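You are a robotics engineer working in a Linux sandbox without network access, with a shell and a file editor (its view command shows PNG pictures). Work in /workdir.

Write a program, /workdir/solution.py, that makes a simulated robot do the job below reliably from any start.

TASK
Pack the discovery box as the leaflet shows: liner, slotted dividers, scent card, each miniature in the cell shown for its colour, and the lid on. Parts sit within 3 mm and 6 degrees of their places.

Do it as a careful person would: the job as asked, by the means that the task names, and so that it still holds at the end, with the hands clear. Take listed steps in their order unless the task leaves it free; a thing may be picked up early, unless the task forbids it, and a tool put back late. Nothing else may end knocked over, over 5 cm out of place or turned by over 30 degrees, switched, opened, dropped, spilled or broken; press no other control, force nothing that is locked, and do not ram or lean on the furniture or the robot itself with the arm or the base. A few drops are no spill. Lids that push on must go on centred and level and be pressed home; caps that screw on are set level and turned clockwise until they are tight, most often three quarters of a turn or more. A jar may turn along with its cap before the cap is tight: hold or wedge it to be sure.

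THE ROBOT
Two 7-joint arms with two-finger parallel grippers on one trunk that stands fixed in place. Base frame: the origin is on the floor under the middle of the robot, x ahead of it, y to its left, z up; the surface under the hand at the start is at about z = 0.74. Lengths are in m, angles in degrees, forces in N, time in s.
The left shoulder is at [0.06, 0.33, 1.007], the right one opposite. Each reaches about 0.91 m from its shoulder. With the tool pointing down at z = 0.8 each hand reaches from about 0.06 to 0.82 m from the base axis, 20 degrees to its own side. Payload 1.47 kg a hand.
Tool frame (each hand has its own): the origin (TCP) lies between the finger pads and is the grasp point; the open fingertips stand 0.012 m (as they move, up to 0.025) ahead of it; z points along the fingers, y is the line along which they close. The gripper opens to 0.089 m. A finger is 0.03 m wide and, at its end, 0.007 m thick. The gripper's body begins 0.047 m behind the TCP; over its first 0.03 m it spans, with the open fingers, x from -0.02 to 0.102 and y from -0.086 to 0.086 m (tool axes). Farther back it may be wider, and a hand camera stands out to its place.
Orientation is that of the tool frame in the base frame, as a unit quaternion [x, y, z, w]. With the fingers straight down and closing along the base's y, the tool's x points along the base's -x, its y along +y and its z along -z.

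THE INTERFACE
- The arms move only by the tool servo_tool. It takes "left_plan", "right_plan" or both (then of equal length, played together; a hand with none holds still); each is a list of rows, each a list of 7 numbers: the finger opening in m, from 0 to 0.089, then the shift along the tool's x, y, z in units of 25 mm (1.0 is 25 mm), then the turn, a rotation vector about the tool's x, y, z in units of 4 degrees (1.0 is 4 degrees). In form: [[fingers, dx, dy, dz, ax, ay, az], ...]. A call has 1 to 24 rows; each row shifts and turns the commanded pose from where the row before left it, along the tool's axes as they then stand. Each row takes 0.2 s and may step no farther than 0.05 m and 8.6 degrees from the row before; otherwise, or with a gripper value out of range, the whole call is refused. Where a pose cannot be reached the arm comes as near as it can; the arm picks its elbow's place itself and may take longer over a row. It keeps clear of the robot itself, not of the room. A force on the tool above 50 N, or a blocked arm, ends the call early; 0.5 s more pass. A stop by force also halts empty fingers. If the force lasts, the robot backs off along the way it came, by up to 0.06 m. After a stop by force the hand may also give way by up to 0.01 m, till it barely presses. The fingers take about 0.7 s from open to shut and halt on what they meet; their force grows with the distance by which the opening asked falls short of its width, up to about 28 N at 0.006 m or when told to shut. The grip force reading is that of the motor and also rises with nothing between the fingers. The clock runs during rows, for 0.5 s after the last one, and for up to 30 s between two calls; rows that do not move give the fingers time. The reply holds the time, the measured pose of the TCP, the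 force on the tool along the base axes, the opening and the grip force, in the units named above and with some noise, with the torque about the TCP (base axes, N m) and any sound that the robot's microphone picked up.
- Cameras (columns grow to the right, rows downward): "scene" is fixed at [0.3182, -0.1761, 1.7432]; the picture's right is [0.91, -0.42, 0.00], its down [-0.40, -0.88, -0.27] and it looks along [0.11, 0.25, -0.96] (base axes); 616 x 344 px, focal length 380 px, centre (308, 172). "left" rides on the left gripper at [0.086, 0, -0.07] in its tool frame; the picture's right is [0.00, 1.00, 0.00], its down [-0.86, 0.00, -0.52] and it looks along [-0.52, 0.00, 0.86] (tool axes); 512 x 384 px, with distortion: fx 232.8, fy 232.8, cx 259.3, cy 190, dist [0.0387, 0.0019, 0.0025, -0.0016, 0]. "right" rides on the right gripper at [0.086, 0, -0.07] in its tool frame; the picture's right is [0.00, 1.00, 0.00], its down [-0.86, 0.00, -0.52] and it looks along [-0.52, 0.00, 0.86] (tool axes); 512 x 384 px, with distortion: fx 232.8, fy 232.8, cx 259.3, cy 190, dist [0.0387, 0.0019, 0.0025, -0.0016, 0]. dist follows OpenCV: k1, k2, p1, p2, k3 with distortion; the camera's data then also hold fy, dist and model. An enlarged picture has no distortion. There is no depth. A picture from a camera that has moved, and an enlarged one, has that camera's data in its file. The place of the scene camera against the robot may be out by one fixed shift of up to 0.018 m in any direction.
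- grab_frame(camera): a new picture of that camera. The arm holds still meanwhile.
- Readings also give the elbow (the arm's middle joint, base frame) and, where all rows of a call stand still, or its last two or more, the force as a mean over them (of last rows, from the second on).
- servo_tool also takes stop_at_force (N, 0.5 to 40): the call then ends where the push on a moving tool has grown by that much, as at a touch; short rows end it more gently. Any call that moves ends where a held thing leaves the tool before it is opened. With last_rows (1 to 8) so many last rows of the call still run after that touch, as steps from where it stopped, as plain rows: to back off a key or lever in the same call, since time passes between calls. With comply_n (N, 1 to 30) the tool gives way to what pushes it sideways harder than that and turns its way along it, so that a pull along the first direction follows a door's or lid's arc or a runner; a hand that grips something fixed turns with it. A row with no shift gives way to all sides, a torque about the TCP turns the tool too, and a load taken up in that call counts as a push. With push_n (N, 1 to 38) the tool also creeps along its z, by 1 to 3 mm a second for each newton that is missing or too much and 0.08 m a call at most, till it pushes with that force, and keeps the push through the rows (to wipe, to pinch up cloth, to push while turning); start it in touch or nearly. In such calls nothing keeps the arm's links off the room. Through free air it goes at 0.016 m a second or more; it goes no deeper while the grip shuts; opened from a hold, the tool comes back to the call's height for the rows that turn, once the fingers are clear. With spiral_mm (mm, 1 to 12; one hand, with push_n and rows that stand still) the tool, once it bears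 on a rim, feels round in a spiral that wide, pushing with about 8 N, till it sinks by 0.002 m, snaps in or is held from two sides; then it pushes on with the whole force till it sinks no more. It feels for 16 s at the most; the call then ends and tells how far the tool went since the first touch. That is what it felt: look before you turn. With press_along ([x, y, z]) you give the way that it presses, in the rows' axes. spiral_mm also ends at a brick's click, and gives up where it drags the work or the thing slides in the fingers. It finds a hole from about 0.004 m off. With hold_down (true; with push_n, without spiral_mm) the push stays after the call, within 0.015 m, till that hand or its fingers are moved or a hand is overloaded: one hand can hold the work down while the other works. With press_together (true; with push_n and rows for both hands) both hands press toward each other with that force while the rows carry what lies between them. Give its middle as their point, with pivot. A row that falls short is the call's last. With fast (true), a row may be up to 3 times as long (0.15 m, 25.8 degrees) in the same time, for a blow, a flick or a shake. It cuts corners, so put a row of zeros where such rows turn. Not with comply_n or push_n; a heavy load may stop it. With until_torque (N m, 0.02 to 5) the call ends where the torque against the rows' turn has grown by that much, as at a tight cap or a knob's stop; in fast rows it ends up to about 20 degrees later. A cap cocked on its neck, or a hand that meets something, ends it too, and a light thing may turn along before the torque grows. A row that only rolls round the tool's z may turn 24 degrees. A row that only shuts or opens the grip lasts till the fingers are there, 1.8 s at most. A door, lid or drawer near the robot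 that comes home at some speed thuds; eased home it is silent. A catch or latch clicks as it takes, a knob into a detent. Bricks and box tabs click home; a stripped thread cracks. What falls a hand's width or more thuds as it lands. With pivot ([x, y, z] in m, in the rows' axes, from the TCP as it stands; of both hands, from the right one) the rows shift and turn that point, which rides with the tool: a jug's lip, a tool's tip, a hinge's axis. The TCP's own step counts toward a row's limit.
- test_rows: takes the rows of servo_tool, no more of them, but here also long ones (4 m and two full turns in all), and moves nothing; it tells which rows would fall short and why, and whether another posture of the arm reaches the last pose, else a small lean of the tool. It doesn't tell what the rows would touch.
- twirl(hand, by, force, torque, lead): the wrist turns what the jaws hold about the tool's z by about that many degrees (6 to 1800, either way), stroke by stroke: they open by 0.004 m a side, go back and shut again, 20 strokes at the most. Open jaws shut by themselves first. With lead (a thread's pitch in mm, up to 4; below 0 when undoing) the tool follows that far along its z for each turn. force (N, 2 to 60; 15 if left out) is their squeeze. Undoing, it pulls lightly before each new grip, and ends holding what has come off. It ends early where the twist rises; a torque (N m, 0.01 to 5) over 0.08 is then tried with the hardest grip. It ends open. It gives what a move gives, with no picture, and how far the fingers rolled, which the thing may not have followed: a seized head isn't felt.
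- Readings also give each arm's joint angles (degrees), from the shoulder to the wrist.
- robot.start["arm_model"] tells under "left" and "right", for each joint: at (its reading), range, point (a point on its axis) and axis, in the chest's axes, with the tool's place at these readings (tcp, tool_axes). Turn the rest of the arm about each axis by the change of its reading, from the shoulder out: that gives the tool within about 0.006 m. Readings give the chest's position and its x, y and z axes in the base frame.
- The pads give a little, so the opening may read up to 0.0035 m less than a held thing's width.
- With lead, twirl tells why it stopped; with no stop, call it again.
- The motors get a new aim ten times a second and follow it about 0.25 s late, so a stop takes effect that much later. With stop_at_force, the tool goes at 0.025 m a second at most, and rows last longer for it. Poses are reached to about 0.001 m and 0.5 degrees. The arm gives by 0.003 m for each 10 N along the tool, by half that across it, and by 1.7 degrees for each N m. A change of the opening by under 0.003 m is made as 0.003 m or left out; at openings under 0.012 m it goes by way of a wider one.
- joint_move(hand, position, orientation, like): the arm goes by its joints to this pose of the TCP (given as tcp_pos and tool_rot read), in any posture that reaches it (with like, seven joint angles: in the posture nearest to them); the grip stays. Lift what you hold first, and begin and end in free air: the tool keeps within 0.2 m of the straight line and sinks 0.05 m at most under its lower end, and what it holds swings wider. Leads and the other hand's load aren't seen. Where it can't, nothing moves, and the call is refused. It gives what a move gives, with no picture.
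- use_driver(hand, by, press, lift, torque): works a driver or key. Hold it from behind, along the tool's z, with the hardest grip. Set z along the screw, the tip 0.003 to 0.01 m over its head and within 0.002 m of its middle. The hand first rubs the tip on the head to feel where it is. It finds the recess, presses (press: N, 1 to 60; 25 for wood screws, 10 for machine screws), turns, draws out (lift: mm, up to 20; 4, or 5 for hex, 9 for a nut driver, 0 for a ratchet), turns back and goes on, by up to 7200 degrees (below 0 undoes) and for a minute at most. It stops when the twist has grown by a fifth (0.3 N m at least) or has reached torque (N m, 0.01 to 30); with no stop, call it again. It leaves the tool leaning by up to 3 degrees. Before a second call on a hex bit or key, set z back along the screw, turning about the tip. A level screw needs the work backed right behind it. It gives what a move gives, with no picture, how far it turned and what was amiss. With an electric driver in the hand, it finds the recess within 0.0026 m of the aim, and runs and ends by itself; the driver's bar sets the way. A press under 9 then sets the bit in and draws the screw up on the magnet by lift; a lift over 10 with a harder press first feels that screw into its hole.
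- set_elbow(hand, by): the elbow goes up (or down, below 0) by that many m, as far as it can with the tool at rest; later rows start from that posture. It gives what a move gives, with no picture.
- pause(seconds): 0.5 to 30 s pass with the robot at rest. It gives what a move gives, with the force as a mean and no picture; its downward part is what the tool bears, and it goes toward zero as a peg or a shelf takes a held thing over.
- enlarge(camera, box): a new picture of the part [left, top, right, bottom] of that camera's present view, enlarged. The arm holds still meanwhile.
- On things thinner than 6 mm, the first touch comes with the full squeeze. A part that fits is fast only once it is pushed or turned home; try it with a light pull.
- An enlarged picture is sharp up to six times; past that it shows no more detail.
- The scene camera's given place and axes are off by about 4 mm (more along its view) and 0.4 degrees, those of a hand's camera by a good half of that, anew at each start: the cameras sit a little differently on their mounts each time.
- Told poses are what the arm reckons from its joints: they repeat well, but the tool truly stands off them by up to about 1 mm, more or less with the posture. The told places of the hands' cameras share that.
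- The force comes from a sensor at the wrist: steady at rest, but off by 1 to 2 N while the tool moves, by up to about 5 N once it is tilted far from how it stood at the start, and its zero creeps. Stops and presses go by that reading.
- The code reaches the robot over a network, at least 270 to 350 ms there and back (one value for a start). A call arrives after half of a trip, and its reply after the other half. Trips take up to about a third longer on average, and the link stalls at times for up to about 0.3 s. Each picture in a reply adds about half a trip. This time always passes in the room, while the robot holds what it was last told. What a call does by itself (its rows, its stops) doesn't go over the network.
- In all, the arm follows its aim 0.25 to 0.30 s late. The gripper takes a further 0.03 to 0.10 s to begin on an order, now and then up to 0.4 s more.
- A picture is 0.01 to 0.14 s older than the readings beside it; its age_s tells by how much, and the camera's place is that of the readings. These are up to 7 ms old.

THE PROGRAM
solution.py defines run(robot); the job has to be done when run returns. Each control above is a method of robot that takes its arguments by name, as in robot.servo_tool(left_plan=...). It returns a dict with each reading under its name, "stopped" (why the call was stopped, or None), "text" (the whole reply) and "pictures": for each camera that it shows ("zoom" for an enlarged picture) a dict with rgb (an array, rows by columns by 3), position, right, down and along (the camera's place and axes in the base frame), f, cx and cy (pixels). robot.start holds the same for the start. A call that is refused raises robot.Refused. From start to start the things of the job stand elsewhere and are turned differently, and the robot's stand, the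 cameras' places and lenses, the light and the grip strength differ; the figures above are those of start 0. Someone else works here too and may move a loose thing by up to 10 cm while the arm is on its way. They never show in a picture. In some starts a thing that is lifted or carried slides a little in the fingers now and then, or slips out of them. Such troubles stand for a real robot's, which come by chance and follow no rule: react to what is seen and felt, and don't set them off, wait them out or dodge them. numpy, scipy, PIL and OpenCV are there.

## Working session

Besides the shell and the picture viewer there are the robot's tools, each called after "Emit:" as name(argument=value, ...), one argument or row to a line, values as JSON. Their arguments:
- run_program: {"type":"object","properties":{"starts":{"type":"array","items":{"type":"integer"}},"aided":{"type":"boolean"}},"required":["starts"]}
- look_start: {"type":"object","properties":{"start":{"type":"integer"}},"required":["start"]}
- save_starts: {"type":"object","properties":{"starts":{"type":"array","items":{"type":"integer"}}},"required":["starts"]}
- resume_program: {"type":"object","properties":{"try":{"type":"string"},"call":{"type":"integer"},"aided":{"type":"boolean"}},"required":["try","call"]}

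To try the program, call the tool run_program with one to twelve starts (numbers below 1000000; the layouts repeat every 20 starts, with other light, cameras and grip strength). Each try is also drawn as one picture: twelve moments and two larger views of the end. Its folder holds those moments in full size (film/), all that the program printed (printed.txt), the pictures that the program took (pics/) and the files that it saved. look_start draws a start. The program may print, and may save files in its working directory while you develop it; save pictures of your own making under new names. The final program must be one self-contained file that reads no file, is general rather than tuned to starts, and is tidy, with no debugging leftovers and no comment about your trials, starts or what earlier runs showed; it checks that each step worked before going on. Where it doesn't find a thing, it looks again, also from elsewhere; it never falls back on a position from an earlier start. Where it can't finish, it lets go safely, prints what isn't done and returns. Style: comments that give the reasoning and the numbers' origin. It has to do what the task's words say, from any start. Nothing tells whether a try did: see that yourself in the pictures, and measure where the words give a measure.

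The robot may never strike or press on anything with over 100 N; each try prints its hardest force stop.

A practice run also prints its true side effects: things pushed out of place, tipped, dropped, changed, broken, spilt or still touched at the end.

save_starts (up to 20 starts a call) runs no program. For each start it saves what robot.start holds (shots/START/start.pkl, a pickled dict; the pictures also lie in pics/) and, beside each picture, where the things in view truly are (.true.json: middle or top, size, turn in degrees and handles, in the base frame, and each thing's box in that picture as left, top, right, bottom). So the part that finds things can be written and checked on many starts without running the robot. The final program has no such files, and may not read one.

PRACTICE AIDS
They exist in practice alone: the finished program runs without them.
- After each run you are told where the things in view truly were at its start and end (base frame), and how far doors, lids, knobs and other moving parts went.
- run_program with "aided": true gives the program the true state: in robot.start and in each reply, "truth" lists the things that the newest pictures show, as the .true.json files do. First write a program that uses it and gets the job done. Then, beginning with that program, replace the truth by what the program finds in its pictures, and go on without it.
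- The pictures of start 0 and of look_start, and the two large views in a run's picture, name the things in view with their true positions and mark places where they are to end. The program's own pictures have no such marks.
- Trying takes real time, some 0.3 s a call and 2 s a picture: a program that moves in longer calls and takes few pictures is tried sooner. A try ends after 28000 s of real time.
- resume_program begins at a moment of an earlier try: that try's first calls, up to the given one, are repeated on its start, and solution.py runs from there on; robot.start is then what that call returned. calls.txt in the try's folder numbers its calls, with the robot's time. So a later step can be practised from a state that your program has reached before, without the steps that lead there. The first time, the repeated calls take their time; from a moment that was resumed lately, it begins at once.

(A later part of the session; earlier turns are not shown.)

```bash
cd /workdir; ls; wc -l src/*.py; cat build.sh; cat lf.sh; ls runs | tail -20
```

```text
__pycache__
build.sh
caps.pkl
dev.py
drop.py
drop2.py
drop3.py
drop4.py
drop5.py
e1.py
e2.py
e3.py
e4.py
e5.py
e6.py
e_left.npy
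e_right.npy
ed.py
exp.py
exp0.py
exp1.py
exp2.py
exp3.py
exp4.py
exp5.py
expd.py
lf.sh
lg.py
lib0.py
linertest.py
linertest2.py
linertest3.py
m1.py
m2.py
m3.py
meas.py
mont.py
mt.py
old
pics
rec.py
runs
shim.py
shots
slide.py
solution.py
src
start0
sv
t1.py
t10.py
t11.py
t12.py
t13.py
t14.py
t15.py
t16.py
t17.py
t18.py
t19.py
t2.py
t20.py
t21.py
t22.py
t23.py
t24.py
t25.py
t26.py
t27.py
t28.py
t29.py
t3.py
t30.py
t31.py
t32.py
t33.py
t4.py
t5.py
t6.py
t7.py
t8.py
t9.py
tb.py
tc.py
td.py
te.py
tf.py
tg.py
th.py
ti.py
tj.py
tk.py
tl.py
tm.py
tn.py
to.py
tools.py
tp.py
tq.py
v
   125 src/a_geom.py
   482 src/b_shapes.py
   525 src/c_vision.py
   245 src/d_arm.py
   113 src/dev_hooks.py
  1148 src/e_job.py
  2638 total
#!/bin/bash
cd /workdir
if [ "$1" = final ]; then cat src/[a-z]_*.py > solution.py; else cat src/[a-z]_*.py src/dev_hooks.py $1 > solution.py; fi
python3 -m py_compile solution.py && wc -l solution.py
#!/bin/bash
sed -n "/^${2:-DROP}/,\$p" $1/log.txt | grep -v "^examine\|^locate\|joint_move\|spot\|TRUE\|^line_up\|Liner m\|^press\|^pick\|short=0.0\|Rack m" | sed 's/d=\[[^]]*\] //; s/j=\[[^]]*\] //; s/dQ=.*gap/gap/; s/place None.*//; s/ err=.*gap/ gap/; s/n=[0-9]* \[[^]]*\]//' | cut -c1-130
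048_start1003
048_start1005
048_start1008
048_start1009
048_start1010
048_start1013
048_start1014
048_start1016
048_start1018
048_start1019
049_start1005
050_start1005
051_start1002
051_start1005
051_start1008
051_start910
052_start1002
052_start1005
052_start1008
052_start910
```

```bash
cd /workdir; sed -n 1,420p src/e_job.py
```

```text
# ---------------------------------------------------------------- the bench: what is where

def cheapest(options):
    """Of tuples that begin with a cost, the one with the lowest."""
    return min(options, key=lambda option: option[0], default=(np.inf,))


def insist(step, *arguments):
    """Try a step up to three times."""
    for _ in range(2):
        try:
            return step(*arguments)
        except Lost:
            raise
        except Trouble as trouble:
            print(f"Trouble: {trouble}.")
    return step(*arguments)


class Bench:
    """The things on the table, and moving the arms among them."""

    def __init__(self, robot):
        self.arms = self.left, self.right = Arm(robot, "left"), Arm(robot, "right")
        self.leaflet, self.lid = Thing("leaflet", Leaflet()), Thing("lid", Lid())
        self.box, self.liner = Thing("box", Box()), Thing("liner", Liner())
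        self.plates = []
        self.rack = Thing("rack", Rack(self.plates))
        self.plates += [Thing(name, shape, upright(0, y, z), self.rack) for name, shape, y, z in (
            ("first black divider", BLACK_DIVIDER, -60, 12),
            ("second black divider", BLACK_DIVIDER, -30, 12),
            ("first yellow divider", YELLOW_DIVIDER, 0, 12),
            ("second yellow divider", YELLOW_DIVIDER, 30, 12), ("scent card", CARD, 60, 4))]
        self.card = self.plates[-1]
        self.slots = {plate: plate.local for plate in self.plates}
        self.miniatures = {c: Thing(c + " miniature", Miniature(c)) for c in SCENTS}
        # In this order they are spotted: what is found first rules out its place for the rest.
        self.things = [self.leaflet, self.lid, self.box, self.rack, self.liner,
                       *self.miniatures.values(), *self.plates]
        self.base = self.box  # what the next part is set into or onto
        self.table = self.bare = None

    def around(self, thing):
        """The other things whose places are known and that no hand holds."""
        return [other for other in self.things
                if other is not thing and other.known and other.carrier not in self.arms]

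    def on_table(self, points):
        return (self.table.inset(points) > 8) & (self.leaflet.inset(points) < 0)

    def floor_under(self, thing):
        """The rack or the table, and how high its top is."""
        floor = self.rack if self.rack.inset(thing.middle) > 0 else self.table
        return floor, TABLE + floor.shape.extent[1, 2]

    def strain(self, arm, T):
        """How awkward a tool pose is: about 0.1 if easy, infinite if it cannot be done."""
        lean = 180 - tilt_of(T)
        slack = min(arm.slack(T), arm.slack(raised(T, max(CARRY - T[2, 3], 0))))
        if slack < 6 or lean > 100 or abs(arm.roll(T)) > 150 or (room := self.leaflet_room(T)) < 4:
            return np.inf
        # What stands beyond our table is unknown, so a low hand should not hang over its edge.
        hand = apply(T, hand_points(OPEN))
        overhang = -self.table.inset(hand[hand[:, 2] < TABLE + 140]).min(initial=0)
        across = max(-arm.mirror * T[1, 3], 0)
        mishaps = sum(is_near(T, old, 25, 20) for old in arm.mishaps)
        return ((arm.roll(T) / 130) ** 4 + 8 / slack + overhang / 30 + across / 300
                + max(18 - room, 0) / 2 + 6 * mishaps)

    def effort(self, arm, thing, T, grip):
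        """The strain of gripping a thing at T, and more the nearer the hand comes to all else."""
        tool, width = T @ grip, thing.shape.span(grip)
        hand = apply(tool, np.vstack([hand_points(width + 8), hand_points(width)]))
        if 180 - tilt_of(tool) > 62 or hand[:, 2].min() < TABLE + 2:
            return np.inf
        cost = self.strain(arm, tool)
        if cost < np.inf and thing.carrier is not self.rack:
            room = min(other.distance(hand) for other in self.around(thing))
            cost += np.interp(room, (-10, 0, 3, 10), (40, 6, 1, 0))
        return cost

    def leaflet_room(self, T):
        """How far the hand stays from the leaflet's board and what props it up."""
        x, y, z = apply(inverse(self.leaflet.pose @ Leaflet.board) @ T, hand_points(OPEN)).T
        return np.maximum.reduce([abs(x) - 210, -y, z - 300]).min()

    def go(self, arm, goal, opening=None):
        """Take an arm somewhere over the table, with the other one out of its way. An arm that
        has wound itself up to a joint's limit gets there from its rest posture."""
        for other in self.arms:
            if other is not arm or (arm.twist > 150 and not arm.load):
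                self.park(other)
        try:
            self.travel(arm, goal, opening)
        except Short:
            self.park(arm, force=True)
            arm.mishaps.append(goal)
            self.travel(arm, goal, opening)
            arm.mishaps.pop()

    def travel(self, arm, goal, opening=None):
        """Rise to carrying height, cross over and come down; if the leaflet is in the way, cross
        by way of a point nearer to the robot."""
        up, over = (raised(T, max(CARRY - T[2, 3], 0)) for T in (arm.aim, goal))
        route = [up, over, goal]
        if self.table and min(map(self.leaflet_room, arm.path(up, over, arm.joints[6], 30)[0])) < 15:
            nearer = up.copy()
            nearer[:3, 3] = (self.leaflet.pose[0, 3] - 200, (up[1, 3] + over[1, 3]) / 2, CARRY + 40)
            route.insert(1, nearer)
        arm.move(*route, opening=opening)

    def park(self, arm, force=False):
        if difference(arm.aim, arm.rest)[0] > 10:
            try:
                self.travel(arm, arm.rest)
            except Short:
                if arm.pose[2, 3] < CARRY - 10:  # too low for a move by the joints
                    raise
                force = True
            force = force or arm.twist > 90
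        if force:
            arm.untwist()


class Lookout(Bench):
    """Finding things with the hands' cameras."""

    def picture(self, arm, points=None):
        view = arm.picture(points)
        view.solids += arm.load.solids() if arm.load else []
        return view

    def packed_solids(self):
        return [solid for thing in self.things if thing.carrier is self.base for solid in thing.solids()]

    def overview(self, shift=0.0):
        """Views that cover the whole table, taken with the free hands."""
        views = []
        for arm in self.arms:
            if not arm.load:
                m = arm.mirror
                for x, y, lean in ((380, 270, 20), (630, 250, 30), (460 + 40 * m, 0, 30 + 5 * m)):
                    self.go(arm, tool_down((x - shift, y * m, TABLE + 330), 180, lean), OPEN)
                    views.append(arm.picture())
        return views

    def survey(self, shift=0.0):
        """Spot all that stands on the table before the work begins."""
        chart = TableMap(self.overview(shift), *WORKPLACE)
        self.table = Thing("table", *chart.slab("wood", True, 42, 0))
        loose = [thing for thing in self.things if thing.carrier is None]
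        for i, thing in enumerate(loose):
            self.spot(thing, chart, loose[:i], thing.shape.turns)
        # What is not wood, mat or the place of a part is someone else's thing: keep 45 from it.
        mat = ndimage.binary_opening(chart.layer("mat", 0) > 0.7, np.ones((21, 21)))
        mat = ndimage.binary_dilation(mat, iterations=25)
        ours = chart.layer("wood", 0) + chart.layer("mat", 0) * mat > 0.6
        for thing in self.around(self.leaflet):
            ours |= thing.inset(chart.points) > -30
        ours = ndimage.binary_closing(ours, iterations=2)
        self.bare = chart.points[ndimage.distance_transform_edt(ours) * chart.cell > 45][::23]
        return [thing.name for thing in loose if not thing.known]

    def spot(self, thing, chart, others, turns):
        """Update a thing's pose from its colour pattern, away from the others' places."""
        allowed = self.table.inset(chart.points) > (60 if thing is self.leaflet else 5)
        for other in others:
            if other is not thing and other.known and other.carrier is None:
                allowed &= other.inset(chart.points) < -8
        T, score = chart.spot(thing.shape, allowed, turns)
        if score < 0.3:
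            return False
        thing.pose = raised(T, 1 + (Box.floor if self.box.carrier is thing else 0))
        return True

    def spot_near(self, thing, view, radius, turns):
        middle, reach = thing.pose[:2, 3], radius + np.abs(thing.shape.extent[:, 0]).max() + 40
        before = thing.pose
        if self.spot(thing, TableMap([view], middle - reach, middle + reach), self.things[:5], turns) \
                and np.linalg.norm(thing.pose[:2, 3] - middle) < radius:
            return True
        thing.pose = before
        return False

    def viewpoints(self, point, arm, distance, leans=(0, 55)):
        """Tool poses for looking at a point, as (strain, pose). Upright or leaning by 55, the
        camera looks down at 27 degrees off the vertical."""
        found = []
        for yaw, lean in itertools.product(range(0, 360, 30), leans):
            T = arm.looking_at(point, distance + 0.8 * lean, yaw, lean)
            found.append((self.strain(arm, T) + lean / 100, T))
        return [option for option in found if option[0] < np.inf]

    def look_round(self, point, distance, radius, count):
        """Views of a point from several sides, by the free hand that gets round it best."""
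        def ease(arm):
            return sum(1 / (1 + cost) for cost, _ in self.viewpoints(point, arm, distance))
        arm = max((arm for arm in self.arms if not arm.load), key=ease)
        views, options = [], self.viewpoints(point, arm, distance)

        def likeness_of_ray(T):
            return max((unit(apply(T, arm.mount[:3, 3]) - point) @ unit(view.eye - point)
                        for view in views), default=0)
        while options and len(views) < count:
            _, index = cheapest((cost + 12 * likeness_of_ray(T) + difference(T, arm.aim)[1] / 300, i)
                                for i, (cost, T) in enumerate(options))
            with contextlib.suppress(Short):  # another side will do
                self.go(arm, options.pop(index)[1], OPEN)
                views.append(arm.picture(point + corners_of(np.zeros((2, 3)), radius)))
        return views

    def measure(self, thing, arm, enough=0.6):
        """Fit a thing from where the hand is. Returns the view, or None if it isn't there."""
        shape, before = thing.shape, thing.pose
        view = self.picture(arm, thing.corners(25))
        turns = shape.turns if shape.symmetry == 4 else yaw_of(before) + np.arange(-8, 9, 2)
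        self.spot_near(thing, view, 25, turns)  # glare may hide its colour; then start from before
        view.solids += self.packed_solids() if thing is self.base else []
        best = fit_turned([view], shape, [thing.pose @ upright(yaw=turn) for turn in shape.guesses],
                          shape.spread)
        thing.pose = best.pose if best.merit > enough else before
        return view if best.merit > enough else None

    def look_at(self, thing, arms, distance, tried=()):
        """Take the first arm that can to an easy, untried viewpoint. Returns the arm, or None."""
        cost, *choice = cheapest(
            (cost + rank + sum(difference(T, old)[1] < 45 for old in tried), arm, T)
            for rank, arm in enumerate(arms) if not arm.load
            for cost, T in self.viewpoints(thing.middle, arm, distance))
        if cost == np.inf:
            return None
        self.go(*choice, OPEN)
        return choice[0]

    def locate(self, thing, arms):
        """Measure a large thing from close by. If it is not where it was, look round there from
        higher up, and then over the whole table. Returns the close view."""
        tried = []
        for attempt in range(5):
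            arm = self.look_at(thing, arms, 250, tried)
            if arm:
                tried.append(arm.aim)
                # Three of four sides also fit a wrong pose, so at first it takes more than that.
                view = self.measure(thing, arm, 0.72 - 0.03 * attempt)
                if view:
                    return view
                print(f"The {thing.name} is not where it was; looking for it.")
                self.look_at(thing, [arm], 380)
                if attempt != 2 and self.spot_near(thing, self.picture(arm), 150, thing.shape.turns):
                    continue
            chart = TableMap(self.overview(20 * attempt), *WORKPLACE)
            self.spot(thing, chart, self.things[:5], thing.shape.turns)
        raise Lost(f"the {thing.name} was not found")

    def locate_in_rack(self, plate, arms):
        """A plate has 3 of play along its slot and leans a little, so it gets a fit of its own."""
        plate.local = self.slots[plate]
        view = self.locate(self.rack, arms)
        view.solids += [(self.rack.pose, Rack.extent)]
        view.solids += [solid for other in self.plates if other is not plate
                        and other.carrier is self.rack for solid in other.solids()]
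        result = fit([view], plate.shape, plate.pose, (1.5, 0.5, 0.2, 1.5, 0.2, 0.7),
                     plate.pose @ upright(z=12))
        if result.matched < 0.6:
            plate.ride_on(None)
            raise Trouble(f"the {plate.name} is not in its slot")
        plate.pose = result.pose

    def locate_fallen(self, thing, seat):
        """Seek a plate, the liner or the lid in any attitude: where it fell, then round there,
        then all over the table. A clear fit ends the search; else the best one counts."""
        shape, fell, best = thing.shape, thing.middle, Fit(None)
        seeds = [self.base.pose @ seat @ upright(yaw=turn) for turn in (0, 180)]
        if thing in self.slots:
            seeds.append(self.rack.pose @ self.slots[thing])
        if lies_flat(thing):
            seeds.append(thing.pose)
        for attempt in range(3):
            points = [fell]
            if attempt:
                views = self.look_round(fell, 320, 300, 3) if attempt == 1 else self.overview()
                region = (fell, 220, 4) if attempt == 1 else (self.table.middle, 550, 6)
                found = ColourSpace(views, *region, self.around(thing), self.on_table).search(shape, 60)
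                points = [apply(T, shape.extent.mean(0)) for T in found[:3]]
            for point in points:
                best = max(best, self.examine_fallen(thing, point, seeds), key=lambda result: result.merit)
                if best.merit > 0.74 - 0.05 * attempt:
                    thing.pose = best.pose
                    if shape.slotted:
                        self.lay_flat(thing)
                    return
        raise Lost(f"the {thing.name} was not found")

    def lay_flat(self, divider):
        """Where a divider lies flat, its shadow or a slot of the rack draws one long edge of the
        fit down by up to 4, which rolls it by up to 7 degrees. Undo that."""
        T, middle = divider.pose, pose(divider.shape.extent.mean(0))
        if abs(T[2, 2]) < 0.15 * abs(T[2, 1]):
            lift = max(self.floor_under(divider)[1] + 1 - divider.middle[2], 0)
            roll = np.degrees(np.arctan(T[2, 2] / T[2, 1]))
            divider.pose = raised(T, lift) @ middle @ pose(turn=roll * X) @ inverse(middle)

    def refit_rack(self, views):
        """The rack is light and shifts at a touch. One view leaves its height open by 4, but it
        stands on the table."""
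        level = upright(*self.rack.pose[:2, 3], TABLE, yaw_of(self.rack.pose))
        result = fit(views, self.rack.shape, level, (7, 7, 0.2, 0.2, 0.2, 3))
        self.rack.pose = result.pose if result.merit > 0.6 else level

    def examine_fallen(self, thing, point, seeds):
        """Look at a place from three sides and fit the thing there. If it lies off the middle of
        the views, look again."""
        shape = thing.shape
        for _ in range(2):
            views = self.look_round(point, 220, 90, 3)
            if len(views) < 3:
                return Fit(None)
            if self.rack.inset(point) > -40:
                self.refit_rack(views)
            result = fit_loose(ColourSpace(views, point, 110, 2.5, self.around(thing), self.on_table),
                               shape, seeds)
            before, point = point, apply(result.pose, shape.extent.mean(0))
            if result.merit < 0.6 or np.linalg.norm((point - before)[:2]) < 40:
                break
        if thing in self.plates and (slots_show(views, shape, result.pose) if shape.slotted
                                     else heading_shows(views, result.pose)) < 0:
            result.pose = result.pose @ shape.upside_down
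        return result

    def locate_miniature(self, thing, arms):
        """One view is enough for a miniature that still stands where it stood. Any other is
        sought by its colour, first nearby and then all over the table, in any attitude."""
        if thing.settled:
            arm = self.look_at(thing, arms, 200)
            if arm and self.measure(thing, arm):
                return
            print(f"The {thing.name} is not as it was; looking for it.")
        middle, examined, best = thing.middle, [], Fit(None)
        for attempt in range(3):
            if attempt == 0:
                views, region = self.look_round(middle, 320, 300, 3), (middle[:2] - 190, middle[:2] + 190)
            else:
                views, region = self.overview(40 * attempt - 40), WORKPLACE
            enough = 0.56 - 0.08 * attempt  # a label in the shade looks like wood and matches less
            for point in self.blobs(thing, views, region)[:3]:
                if best.merit < enough and sum(np.linalg.norm(point - old) < 20 for old in examined) < 2:
                    examined.append(point)
                    best = max(best, self.examine(thing, point), key=lambda result: result.merit)
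            if best.merit >= enough:
                thing.pose = best.pose
                thing.settled = tilt_of(thing.pose) < 5 and self.box.inset(thing.middle) < 0
                return
        raise Lost(f"the {thing.name} was not found")

    def blobs(self, thing, views, region):
        """Where a miniature may be by its colour, the likeliest places first. Other parts and
        the leaflet's drawings have such colours too."""
        axes = [np.arange(low, high, 3.0)
                for low, high in zip((*region[0], TABLE), (*region[1], TABLE + 95))]
        points = np.stack(np.meshgrid(*axes, indexing="ij"), -1)
        score = colour_blobs(views, thing.shape.colour, points) if views else 0 * points[..., 0]
        peaks = (score == ndimage.maximum_filter(score, 15)) & (score > 0.03)
        merit = score[peaks] * np.exp(-np.linalg.norm(points[peaks] - thing.middle, axis=1) / 300)
        return [point for point in points[peaks][np.argsort(-merit)]
                if self.table.inset(point) > 0 and self.leaflet.inset(point) < 10
                and all(other.distance(point, other.shape.solids) > 8 for other in self.around(thing))]

    def examine(self, thing, point):
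        """Look at a place from three sides and fit the miniature there, if it is there. In a
        cell too little of it shows for a fit, but the cell tells its pose."""
        views, colour = self.look_round(point, 210, 55, 3), thing.shape.colour
        if len(views) < 3:
            return Fit(None)
        for cell in CELLS if self.base is self.liner else ():
            if cap_shows(views, colour, self.liner.pose @ upright(*cell)) > 0.7:
                return Fit(self.liner.pose @ upright(*cell), 1, 100)
        result = fit_fallen(views, thing.shape, point)
        return result if cap_shows(views, colour, result.pose) > 0.5 else Fit(None)

    def calibrate(self, arm):
        """A hand's camera sits up to 6 mm off its told place. Views of one thing from several
        sides, upright and leaning, only agree once that is allowed for."""
        def ease(thing):  # the box's rounded, glossy rim is the hardest to measure
            return (sum(cost < 1 for cost, _ in self.viewpoints(thing.middle, arm, 250))
                    - 8 * (thing is self.box))
        for thing in sorted((self.liner, self.lid, self.box), key=ease, reverse=True):
            views, used = [self.locate(thing, [arm])], [arm.aim]
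            for lean in (0, 0, 55, 55):
                cost, *view = cheapest((60 * cost - min(difference(T, old)[1] for old in used), T)
                                       for cost, T in self.viewpoints(thing.middle, arm, 250, [lean]))
                if cost < 30:
                    self.go(arm, *view)
                    used += view
                    views.append(self.picture(arm, thing.corners(12)))
            result = fit_mount(views, thing.shape, thing.pose)
            if result:
                arm.mount_error, thing.pose = result
                return
        raise Trouble(f"the {arm.side} camera could not be calibrated")

    def read_leaflet(self):
        """The colours of the nine cells, row by row from the card, out of the drawing "from above"."""
        plan = self.leaflet.pose @ Leaflet.plan
        for yaw, lean in ((0, 75), (15, 68), (-15, 68), (0, 55)):
            _, arm, T = cheapest((self.strain(arm, T), arm, T) for arm in self.arms
                                 for T in [arm.looking_at(plan[:3, 3], 300, yaw_of(plan) - 90 + yaw, lean)])
            self.go(arm, T)
            colours = colours_drawn(arm.picture(plan[:3, 3] + corners_of(np.zeros((2, 3)), 45)), plan)
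            if colours:
                return colours
        raise Trouble("the leaflet could not be read")

    def view_of_load(self, arm):
        """A picture of as much of the load as the fingers leave to be seen."""
        corners = apply(arm.load.local, corners_of(arm.load.shape.extent, 6))
        return arm.picture(apply(arm.pose, [*corners[corners[:, 0] > -30], (0, 0, 10)]))

    def measure_held(self, arm, view, doubtful):
        """Fit the load, which may have slid or turned between the pads. Where it does not stand
        out from what lies behind it, a second picture with another background settles it."""
```

```bash
cd /workdir; sed -n 420,800p src/e_job.py
```

```text
        out from what lies behind it, a second picture with another background settles it."""
        thing, tool, view.solids = arm.load, arm.pose, arm.solids()
        guess, pads = thing.pose, tool @ pose((0, 0, finger_tip(arm.gap) - 6))
        spread = np.array([1.2, 0.6, 1.2, 0.3, 1.2, 2.5 if thing.shape.symmetry == 4 else 0.4])
        best = fit([view], thing.shape, guess, spread, pads)
        if best.matched < 0.88 or doubtful:
            arm.move(min((upright(x, y, 10) @ arm.aim for x in (-85, 85) for y in (-85, 85)),
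                         key=lambda T: self.strain(arm, T)))
            second = self.view_of_load(arm)
            second.pose, second.solids = view.pose, view.solids  # the load rides with the camera
            best, wider = (fit([view, second], thing.shape, guess, spread * scale, pads)
                           for scale in (1, (3, 1, 3, 1, 4, 2)))
            best = wider if wider.matched > best.matched + 0.1 else best
        if best.matched > 0.55:
            thing.local = inverse(tool) @ best.pose
        if best.matched <= 0.55 or not thing.shape.suits(inverse(thing.local)):
            raise Trouble(f"the {thing.name} does not sit in the fingers as it should")

    def fit_base(self, arm):
        """Fit the box or liner from where the hand is. Returns the fit and the view. If it has
        been nudged by more than 5, only a wider search gets past the edges next to the right ones."""
        view, shape, T = self.picture(arm, self.base.corners(6)), self.base.shape, self.base.pose
        view.solids += self.packed_solids()
        best = fit([view], shape, T, (1.5, 1.5, 0.7, 0.5, 0.5, 0.8))
        if best.matched < 0.95:
            wider = fit([view], shape, T, (4, 4, 0.7, 0.5, 0.5, 1))
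            best = wider if wider.matched > best.matched + 0.04 and wider.merit > best.merit else best
        return best, view


def leaves_top_free(plate, grip):
    """Whether the other hand can get at the upper edge of a plate that is held by this grip."""
    return any(hands_fit(grip, plate.span(grip) + 8, other, 16) for other in plate.top_grips())


class Planner(Lookout):
    """Choosing the arm, the grip and the way round in which a part goes into its seat."""

    def best_seat(self, arm, shape, grip, seat):
        """The easiest of a seat's equal turns for a grip, as (strain, turned seat)."""
        options = []
        for k in range(shape.symmetry):
            turned = seat @ upright(yaw=360 * k / shape.symmetry)
            cost = self.strain(arm, self.base.pose @ turned @ grip)
            if isinstance(shape, Miniature):
                # Next to the card there is room only for fingers that close along it.
                across = abs((turned @ grip)[1, 1])
                cost += np.inf if seat[1, 3] > 30 and across > 0.3 else across * (1 - across) * 4
            options.append((cost, turned))
        return cheapest(options)

    def direct_plans(self, thing, T, seat):
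        """All ways to take a thing from T to a seat in one go, as (cost, arm, grip)."""
        for arm, lean in itertools.product(self.arms, thing.shape.leans):
            for grip in thing.shape.grips(lean) if lean <= thing.shape.seating_lean else ():
                cost = self.effort(arm, thing, T, grip)
                if cost < np.inf:
                    yield cost + self.best_seat(arm, thing.shape, grip, seat)[0] + (lean / 10) ** 2, arm, grip

    def free_spots(self, thing, count):
        """Places of bare wood with room for a thing and the fingers; those first that both arms
        reach well."""
        room = np.linalg.norm(np.ptp(thing.shape.extent, axis=0)) / 2 + 22
        spots = self.bare[self.table.inset(self.bare) > room]
        for other in self.around(thing):
            spots = spots[other.inset(spots) < -room]
        chosen = []
        for spot in spots[np.argsort(np.linalg.norm(spots - (450, 0, TABLE), axis=1))]:
            if len(chosen) < count and all(np.linalg.norm(spot - other) > 60 for other in chosen):
                chosen.append(spot)
        return chosen

    def relay_plans(self, thing, grips, attitudes, onward):
        """Ways to set a thing down on a free spot for a new grip, as (cost, arm, grip, place).
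        onward(place) is what the rest will cost from there."""
        picks = sorted(((self.effort(arm, thing, thing.pose, grip) + extra, arm, grip)
                        for arm in self.arms for extra, grip in grips), key=lambda pick: pick[0])
        for spot, heading in itertools.product(self.free_spots(thing, 10), range(0, 360, 45)):
            for equals in attitudes:
                places = [upright(*spot, heading) @ attitude for attitude in equals]
                cost, *plan = cheapest((cost + self.effort(arm, thing, place, grip), arm, grip, place)
                                       for cost, arm, grip in picks[:24] if cost < np.inf
                                       for place in places)
                if cost < np.inf:
                    yield cost + onward(places[0]), *plan

    def meetings(self, giver, taker, seat):
        """Ways for the taker to get the giver's plate, as (cost, giver's pose, taker's pose). The
        hands meet in front of the robot, each pointing away from its own side. A hand that does
        not reach the seat only holds the plate for the other one to take it anew."""
        shape, held = giver.load.shape, inverse(giver.load.local)
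        grips = ([grip for grip in shape.top_grips() if self.best_seat(taker, shape, grip, seat)[0] < np.inf]
                 or [grip for grip in shape.fallen_grips()
                     if shape.span(grip) == shape.width and leaves_top_free(shape, grip)])
        for grip in grips:
            if not hands_fit(held, shape.span(held) + 8, grip, 16):
                continue
            apart = unit(grip[:3, 2] - held[:3, 2])
            aligned = np.eye(4)
            aligned[:3, :3] = Rotation.align_vectors([giver.mirror * Y], [apart])[0].as_matrix()
            for yaw, pitch in itertools.product(range(-60, 61, 30), range(0, 360, 20)):
                T = (upright(450, 0, TABLE + 210, yaw) @ pose(turn=(0, pitch, 0)) @ aligned
                     @ pose(-shape.extent.mean(0)))
                hands = (giver, T @ held), (taker, T @ grip)
                yield (sum(self.strain(arm, tool) + (1 + tool[2, 2]) ** 2 for arm, tool in hands)
                       + abs(grip[0, 3]) / 20 + abs(yaw) / 100, T @ held, T @ grip)

    def fallen_plans(self, plate, T, seat):
        """Ways to take up a plate that has fallen to T, as (cost, arm, grip). A grip that does not
        do for the seat costs a hand-over."""
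        shape = plate.shape
        return [(self.effort(arm, plate, T, grip)
                 + (self.best_seat(arm, shape, grip, seat)[0] if shape.suits(grip) else 3), arm, grip)
                for grip in shape.fallen_grips() if shape.suits(grip) or leaves_top_free(shape, grip)
                for arm in self.arms]

    def shifts(self, divider, seat):
        """Ways to push a fallen divider along its length, as (cost, arm, tool poses). That brings
        one end clear of a neighbour that leaves the fingers no room. They start 3 behind its other
        end, on the same floor, and its middle stays 10 or more from that floor's edge."""
        T, half, (floor, level) = divider.pose, divider.shape.length / 2, self.floor_under(divider)
        others = [other for other in self.around(divider) if other is not floor]
        if abs(T[2, 0]) > 0.1 or abs(divider.corners()[:, 2].min() - level) > 5:
            return
        for turn, length in itertools.product((0, 180), (20, 30, 45)):
            frame = upright(*divider.middle[:2], level, np.degrees(np.arctan2(T[1, 0], T[0, 0])) + turn)
            end = frame @ upright(length) @ inverse(frame) @ T
            if (floor.inset(apply(frame, [(-half - 6, 0, 0), (length + 10, 0, 0)])).min() < 0
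                    or any(other.distance(apply(end, divider.shape.grid(0))) < -1.5 for other in others)):
                continue
            onward = 1 + cheapest(self.fallen_plans(divider, end, seat))[0]
            for aside, yaw, arm in itertools.product((0, -7, 7), (90, 270), self.arms):
                tools = [frame @ tool_down((way - half - 7.5, aside, finger_tip(0)), yaw)
                         for way in (-3, *range(0, length + 1, 5))]
                hand = np.vstack([apply(tool, hand_points(0)) for tool in tools])
                room = min(other.distance(hand) for other in others)
                if room > 3:
                    yield onward + 3 / room + max(self.strain(arm, tools[k]) for k in (0, -1)), arm, tools

    def plan(self, thing, seat):
        """Which arm takes a thing by which grip, and the place on the table where it has to be
        set down for a new grip (None if it can go straight to its seat)."""
        shape = thing.shape
        if thing in self.plates and thing.carrier is None:
            plans = [(*plan, None) for plan in self.fallen_plans(thing, thing.pose, seat)]
        elif isinstance(shape, Miniature) and tilt_of(thing.pose) > 12:
            # It is stood up at once if a grip allows that, else first laid down a better way round.
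            def onward(place):
                return 0 if tilt_of(place) < 1 else 4 + min(
                    self.effort(arm, thing, place, grip) for arm in self.arms
                    for grip in shape.fallen_grips() if grip[2, 2] < -0.5)
            plans = list(self.relay_plans(
                thing, [(0, grip) for grip in shape.fallen_grips()],
                [[np.eye(4)], [shape.lying @ upright(yaw=90 * k) for k in range(4)]], onward))
        else:
            plans = [(*plan, None) for plan in self.direct_plans(thing, thing.pose, seat)]
            if cheapest(plans)[0] > 2.5 and not isinstance(shape, Plate):
                @cache
                def from_spot(x, y):
                    return 2 + cheapest(self.direct_plans(thing, upright(x, y, TABLE), seat))[0]
                plans += self.relay_plans(
                    thing, [(lean / 50, grip) for lean in shape.leans for grip in shape.grips(lean)],
                    [[np.eye(4)]], lambda place: from_spot(*place[:2, 3]))
        cost, *plan = cheapest(plans)
        if cost == np.inf:
            raise Lost(f"the {thing.name} is out of reach")
        return plan

    def likely_arms(self, thing, seat):
        """The arms, the one that will probably take the thing first."""
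        plans = list(self.direct_plans(thing, thing.pose, seat))
        return sorted(self.arms, key=lambda arm: min(
            [cost for cost, by, _ in plans if by is arm]
            + [9 + np.linalg.norm(thing.pose[:3, 3] - arm.shoulder)]))


# ---------------------------------------------------------------- a card that has fallen flat
# It cannot be pinched by its edges. It is pushed along until it stands out over the edge of the
# rack or the table, and there a finger gets under it.

# At this slant the gripper's body clears the table, and at this gap the upper finger the card.
SCOOP_SLANT, SCOOP_GAP = 48, 28
SCOOP_GRIPS = [upright(yaw=side) @ CARD.pinch((x, 0, z), 0, lean) @ upright(yaw=turn)
               for x, z, lean in ((0, 46, 0), (26, 46, 0), (0, 12, 180), (32, 12, 180),
                                  (30.5, 12, 90), (30.5, 29, 90), (30.5, 46, 90))
               for side in (0, 180) for turn in (0, 180)]  # each 12 over one of its edges


def lies_flat(thing):
    """Whether it is the card, and so flat that no hand could lie along it."""
    return thing.shape is CARD and abs(thing.pose[2, 2]) < 0.47


def scoop_poses(T, grip):
    """The hand stands ready, slides its lower finger 15 under the edge of the card at T with 4 to
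    spare, and lifts that edge round the far one until the card lies along the pads."""
    tool = T @ grip
    near, axis = apply(tool, (0, 0, finger_tip(1) - 12)), unit(np.cross(Z, tool[:3, 2]))
    rise = SCOOP_SLANT + np.degrees(np.arcsin(tool[2, 2]))
    under = pose(near, rise * axis) @ pose(-near) @ tool @ upright(z=3)
    aside = (SCOOP_GAP / 2 - 4) * np.cross(under[:3, 2], axis)
    across = 2 * (apply(T, CARD.extent.mean(0)) - near) @ tool[:3, 2] * tool[:3, 2]
    poses = [pose((1 - t) * aside + across - apply(pose(turn=t * rise * axis), across)) @ under
             for t in np.linspace(0, 1, 8)]
    return [poses[0] @ upright(z=-28), *poses]


class Stroke:
    """A push with the flat of the shut fingers against one edge of the card, in steps of 5 and in
    a level frame at the card's middle. Set 22 off the middle (`side` 1 or -1), the 30 wide
    fingers steer it round a bend of radius 80."""
    rim = np.array([(x, y, 0) for x in np.linspace(-1, 1, 9) for y in np.linspace(-1, 1, 7)
                    if max(abs(x), abs(y)) == 1]) * (CARD.length / 2, CARD.height / 2, 0)

    def __init__(self, heading, side):
        turn, half = upright(yaw=heading), (CARD.height if heading % 180 else CARD.length) / 2
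        pivot = turn @ upright(0, -80 * side)
        self.motions = np.array([pivot @ upright(way * (not side), yaw=-side * np.degrees(way / 80))
                                 @ inverse(pivot) for way in range(0, 151, 5)])
        self.run_up = turn @ upright(-4) @ inverse(turn)
        self.tool = turn @ tool_down((-half - 7.5, 22 * side, finger_tip(0)), 90)
        tips = [(-half - back, 22 * side + y, 0) for back in (2, 11, 20) for y in (-15, 0, 15)]
        # The card's middle, the pushed point, the fingertips and the card's rim
        points = [(0, 0, 0), *apply(turn, [(-half, 22 * side, 0), *tips]), *self.rim]
        self.points = np.array([apply(motion, points) for motion in self.motions])


STROKES = [Stroke(heading, side) for side in (0, -1, 1) for heading in range(0, 360, 90)]


class Relief:
    """How high things stand over the table, blurred so that they tell from 4 away. What is higher
    than the rack counts as wider, since the hand widens upward."""

    def __init__(self, table, things):
        chart = TableMap([], *WORKPLACE)
        heights = np.where(table.inset(chart.points) > 0, 0, 99)
        heights[chart.points[..., 0] < table.corners()[:, 0].min() + 5] = 0  # the free edge
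        for thing in things:
            top = thing.corners()[:, 2].max() - TABLE
            inside = thing.inset(chart.points) > -np.clip((top - 22) / 4, 0, 20)
            heights = np.maximum(heights, inside * top)
        self.heights = ndimage.uniform_filter(heights, (5, 5))

    def at(self, points):
        columns, rows = np.moveaxis((points[..., :2] - WORKPLACE[0]) / TableMap.cell + 0.5, -1, 0).astype(int)
        return self.heights.flat[np.ravel_multi_index((rows, columns), self.heights.shape, "clip")]

    def allows(self, stroke, starts):
        """For each start and step, whether the stroke gets that far. The card must not get deeper
        into what is higher than it, and the fingers keep to one floor, from which they reach it."""
        heights = self.at(stroke.points[..., :2] @ starts[:, None, :2, :2].swapaxes(2, 3)
                          + starts[:, None, None, :2, 3])
        level, floor = heights[:, :1, 0], heights[..., 2:11].max(2)
        overlap = np.maximum(heights[..., 11:] - level[..., None], 0).sum(2)
        return np.logical_and.accumulate(
            (overlap < 1.1 * np.minimum.accumulate(overlap, 1) + 0.3) & (abs(floor - floor[:, :1]) < 0.7)
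            & (level - 3 < floor) & (floor < heights[..., :2].max(2) + 0.5), 1)

    def routes(self, start, support, most):
        """Ways to bring the card's middle to between 7 and 12 from its support's edge by at most
        so many strokes. A route is a list of (stroke, the card's poses during it). The search goes
        on from the 100 poses that promise the fewest strokes to the table's front."""
        waiting, seen = [(0, start, [])], np.zeros((90, 90, 18, 2), bool)
        for _ in range(10 * most):
            waiting.sort(key=lambda option: option[0])
            batch, waiting = waiting[:100], waiting[100:]
            starts = np.array([T for _, T, _ in batch]).reshape(-1, 4, 4)
            for stroke in STROKES:
                poses = starts[:, None] @ stroke.motions
                inset = support.inset(poses[..., :3, 3])
                # Poses within 14 mm and 10 degrees of each other count as one.
                heading = np.degrees(np.arctan2(poses[..., 1, 0], poses[..., 0, 0]))
                keys = np.dstack([poses[..., :2, 3] // 14, heading // 10, inset < 12]).astype(int)
                keys %= seen.shape
                fresh = self.allows(stroke, starts) & (inset > 7) & ~seen[tuple(keys.T)].T
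                for k, step in np.argwhere(fresh):
                    if step and not seen[tuple(keys[k, step])]:
                        seen[tuple(keys[k, step])] = True
                        end, route = poses[k, step].copy(), [*batch[k][2], (stroke, starts[k], step)]
                        if len(route) < most:
                            waiting.append((len(route) + end[0, 3] / 120, end, route))
                        if inset[k, step] < 12:
                            yield [(leg, T @ leg.motions[:steps + 1]) for leg, T, steps in route]


class CardPlanner(Planner):
    def scoops(self, T, things, room):
        """Ways to scoop up the card from T with this much room, as (cost, arm, grip, poses)."""
        for grip in SCOOP_GRIPS:
            poses = scoop_poses(T, grip)
            hand = np.vstack([apply(poses[k], hand_points(SCOOP_GAP)) for k in (0, 1, -1)])
            if all(thing.distance(hand) > room for thing in things):
                for arm in self.arms:
                    cost = self.strain(arm, poses[0]) + self.strain(arm, poses[1])
                    if cost < np.inf:
                        yield cost + (not CARD.suits(grip)), arm, grip, poses

    def pushes(self, stroke, poses):
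        """Ways to make a stroke, as (cost, arm, tool poses)."""
        for arm, turn in itertools.product(self.arms, (0, 180)):
            tools = [T @ stroke.tool @ upright(yaw=turn) for T in (poses[0] @ stroke.run_up, *poses)]
            yield self.strain(arm, tools[0]) + self.strain(arm, tools[-1]), arm, tools

    def route(self, things, most):
        """The easiest of the first few routes among the things to where the card can be scooped
        up, or None. Its first stroke is at the height of the floor under the fingers."""
        T, middle = self.card.pose, self.card.middle
        start = upright(*middle, np.degrees(np.arctan2(T[1, 0], T[0, 0])))
        support, _ = self.floor_under(self.card)
        relief, options = Relief(self.table, things), []
        for route in relief.routes(start, support, most):
            cost = cheapest(self.scoops(route[-1][1][-1] @ inverse(start) @ T, [support, *things], 4))[0]
            if cost < np.inf:
                cost += sum(2 + cheapest(self.pushes(*leg))[0] for leg in route)
            options += [(cost, route)] if cost < np.inf else []
            if len(options) == 6:
                break
        if not options:
            return None
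        stroke, poses = (route := cheapest(options)[1])[0]
        poses[:, 2, 3] = TABLE + relief.at(apply(start, stroke.points[0, 2:11])).max()
        return route


# ---------------------------------------------------------------- the job

# The seats leave 0.5 to 1 of play, about what the arm errs by: where it is blocked, try beside.
# The camera is least sure along the tool's x, so that way comes first.
NUDGES = np.array([(0, 0), (0, 0), (-0.8, 0), (0.8, 0), (0, 0.8), (0, -0.8), (-1.6, 0), (1.6, 0),
                   (1.2, 1.2), (-1.2, -1.2), (1.2, -1.2), (-1.2, 1.2)])


class Packer(CardPlanner):
    def pick(self, arm, thing, grip):
        """Come down with the fingers 4.5 clear on each side, shut them and lift."""
        T, width = thing.pose @ grip, thing.shape.span(grip)
        up = unit(Z - T[2, 1] * T[:3, 1])  # as near to the vertical as the pads allow
        top = max(thing.corners()[:, 2].max(), TABLE + 62)  # nothing else stands higher than that
        hover = max(top + 8 - apply(T, hand_points(OPEN if width > 50 else width))[:, 2].min(), 20)
        self.go(arm, pose(hover * up) @ T, opening=width + 9)
        thing.settled, thing.taken_from = False, thing.pose
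        beyond = thing.shape.beyond(grip)
        if arm.feel_to(T, 4, 2.5) > 2:
            arm.mishaps.append(T)
            arm.move(pose(hover * up) @ T)
            raise Trouble(f"the fingers met something above the {thing.name}")
        if beyond:
            arm.feel_to(T @ pose((0, 0, beyond)), 2, 0.6)
        arm.grip(0)
        if not -3.5 < arm.gap - width < 1.5 or arm.gap < 0.5:
            arm.grip(max(arm.gap, width) + 8)
            arm.move(pose(hover * up) @ T)
            raise Trouble(f"the fingers missed the {thing.name}")
        # The pads centre and square it; only the hand's error along them stays.
        error = inverse(arm.pose) @ T
        arm.take(thing, pose(error[:3, 3] * (1, 0, 1), turn_of(error) * Y) @ inverse(grip))
        if arm.feel_to(raised(arm.aim, 20), 10, 4):
            raise Trouble(f"the {thing.name} did not come free")

    def hand_over(self, giver, seat):
        """Pass a plate to the other hand for a better grip. Returns that arm."""
        thing, shape = giver.load, giver.load.shape
        taker, = (arm for arm in self.arms if arm is not giver)
        self.go(giver, raised(giver.aim, max(CARRY - giver.aim[2, 3], 0)))
        if giver.load_width > 20:  # held by its edges it may have tipped, and its face shows well
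            view = giver.picture(thing.corners(8))
            thing.pose = fit([view], shape, thing.pose, (1.5, 0.5, 1.5, 8, 3, 0.5),
                             giver.pose @ pose((0, 0, finger_tip(giver.gap)))).pose
            if slots_show([view], shape, thing.pose) < -0.1:
                thing.pose = thing.pose @ shape.upside_down
        cost, *poses = cheapest(self.meetings(giver, taker, seat))
        if cost == np.inf:
            raise Trouble(f"the other hand has no room to take the {thing.name}")
        self.go(giver, poses[0])
        T = giver.pose @ inverse(poses[0]) @ poses[1]
        grip, ready = inverse(thing.pose) @ T, T @ pose((0, 0, -45))
        taker.mishaps.append(T)
        self.travel(taker, ready, opening=16)
        if taker.feel_to(T, 3, 2.5) < 2:
            taker.grip(0)
```

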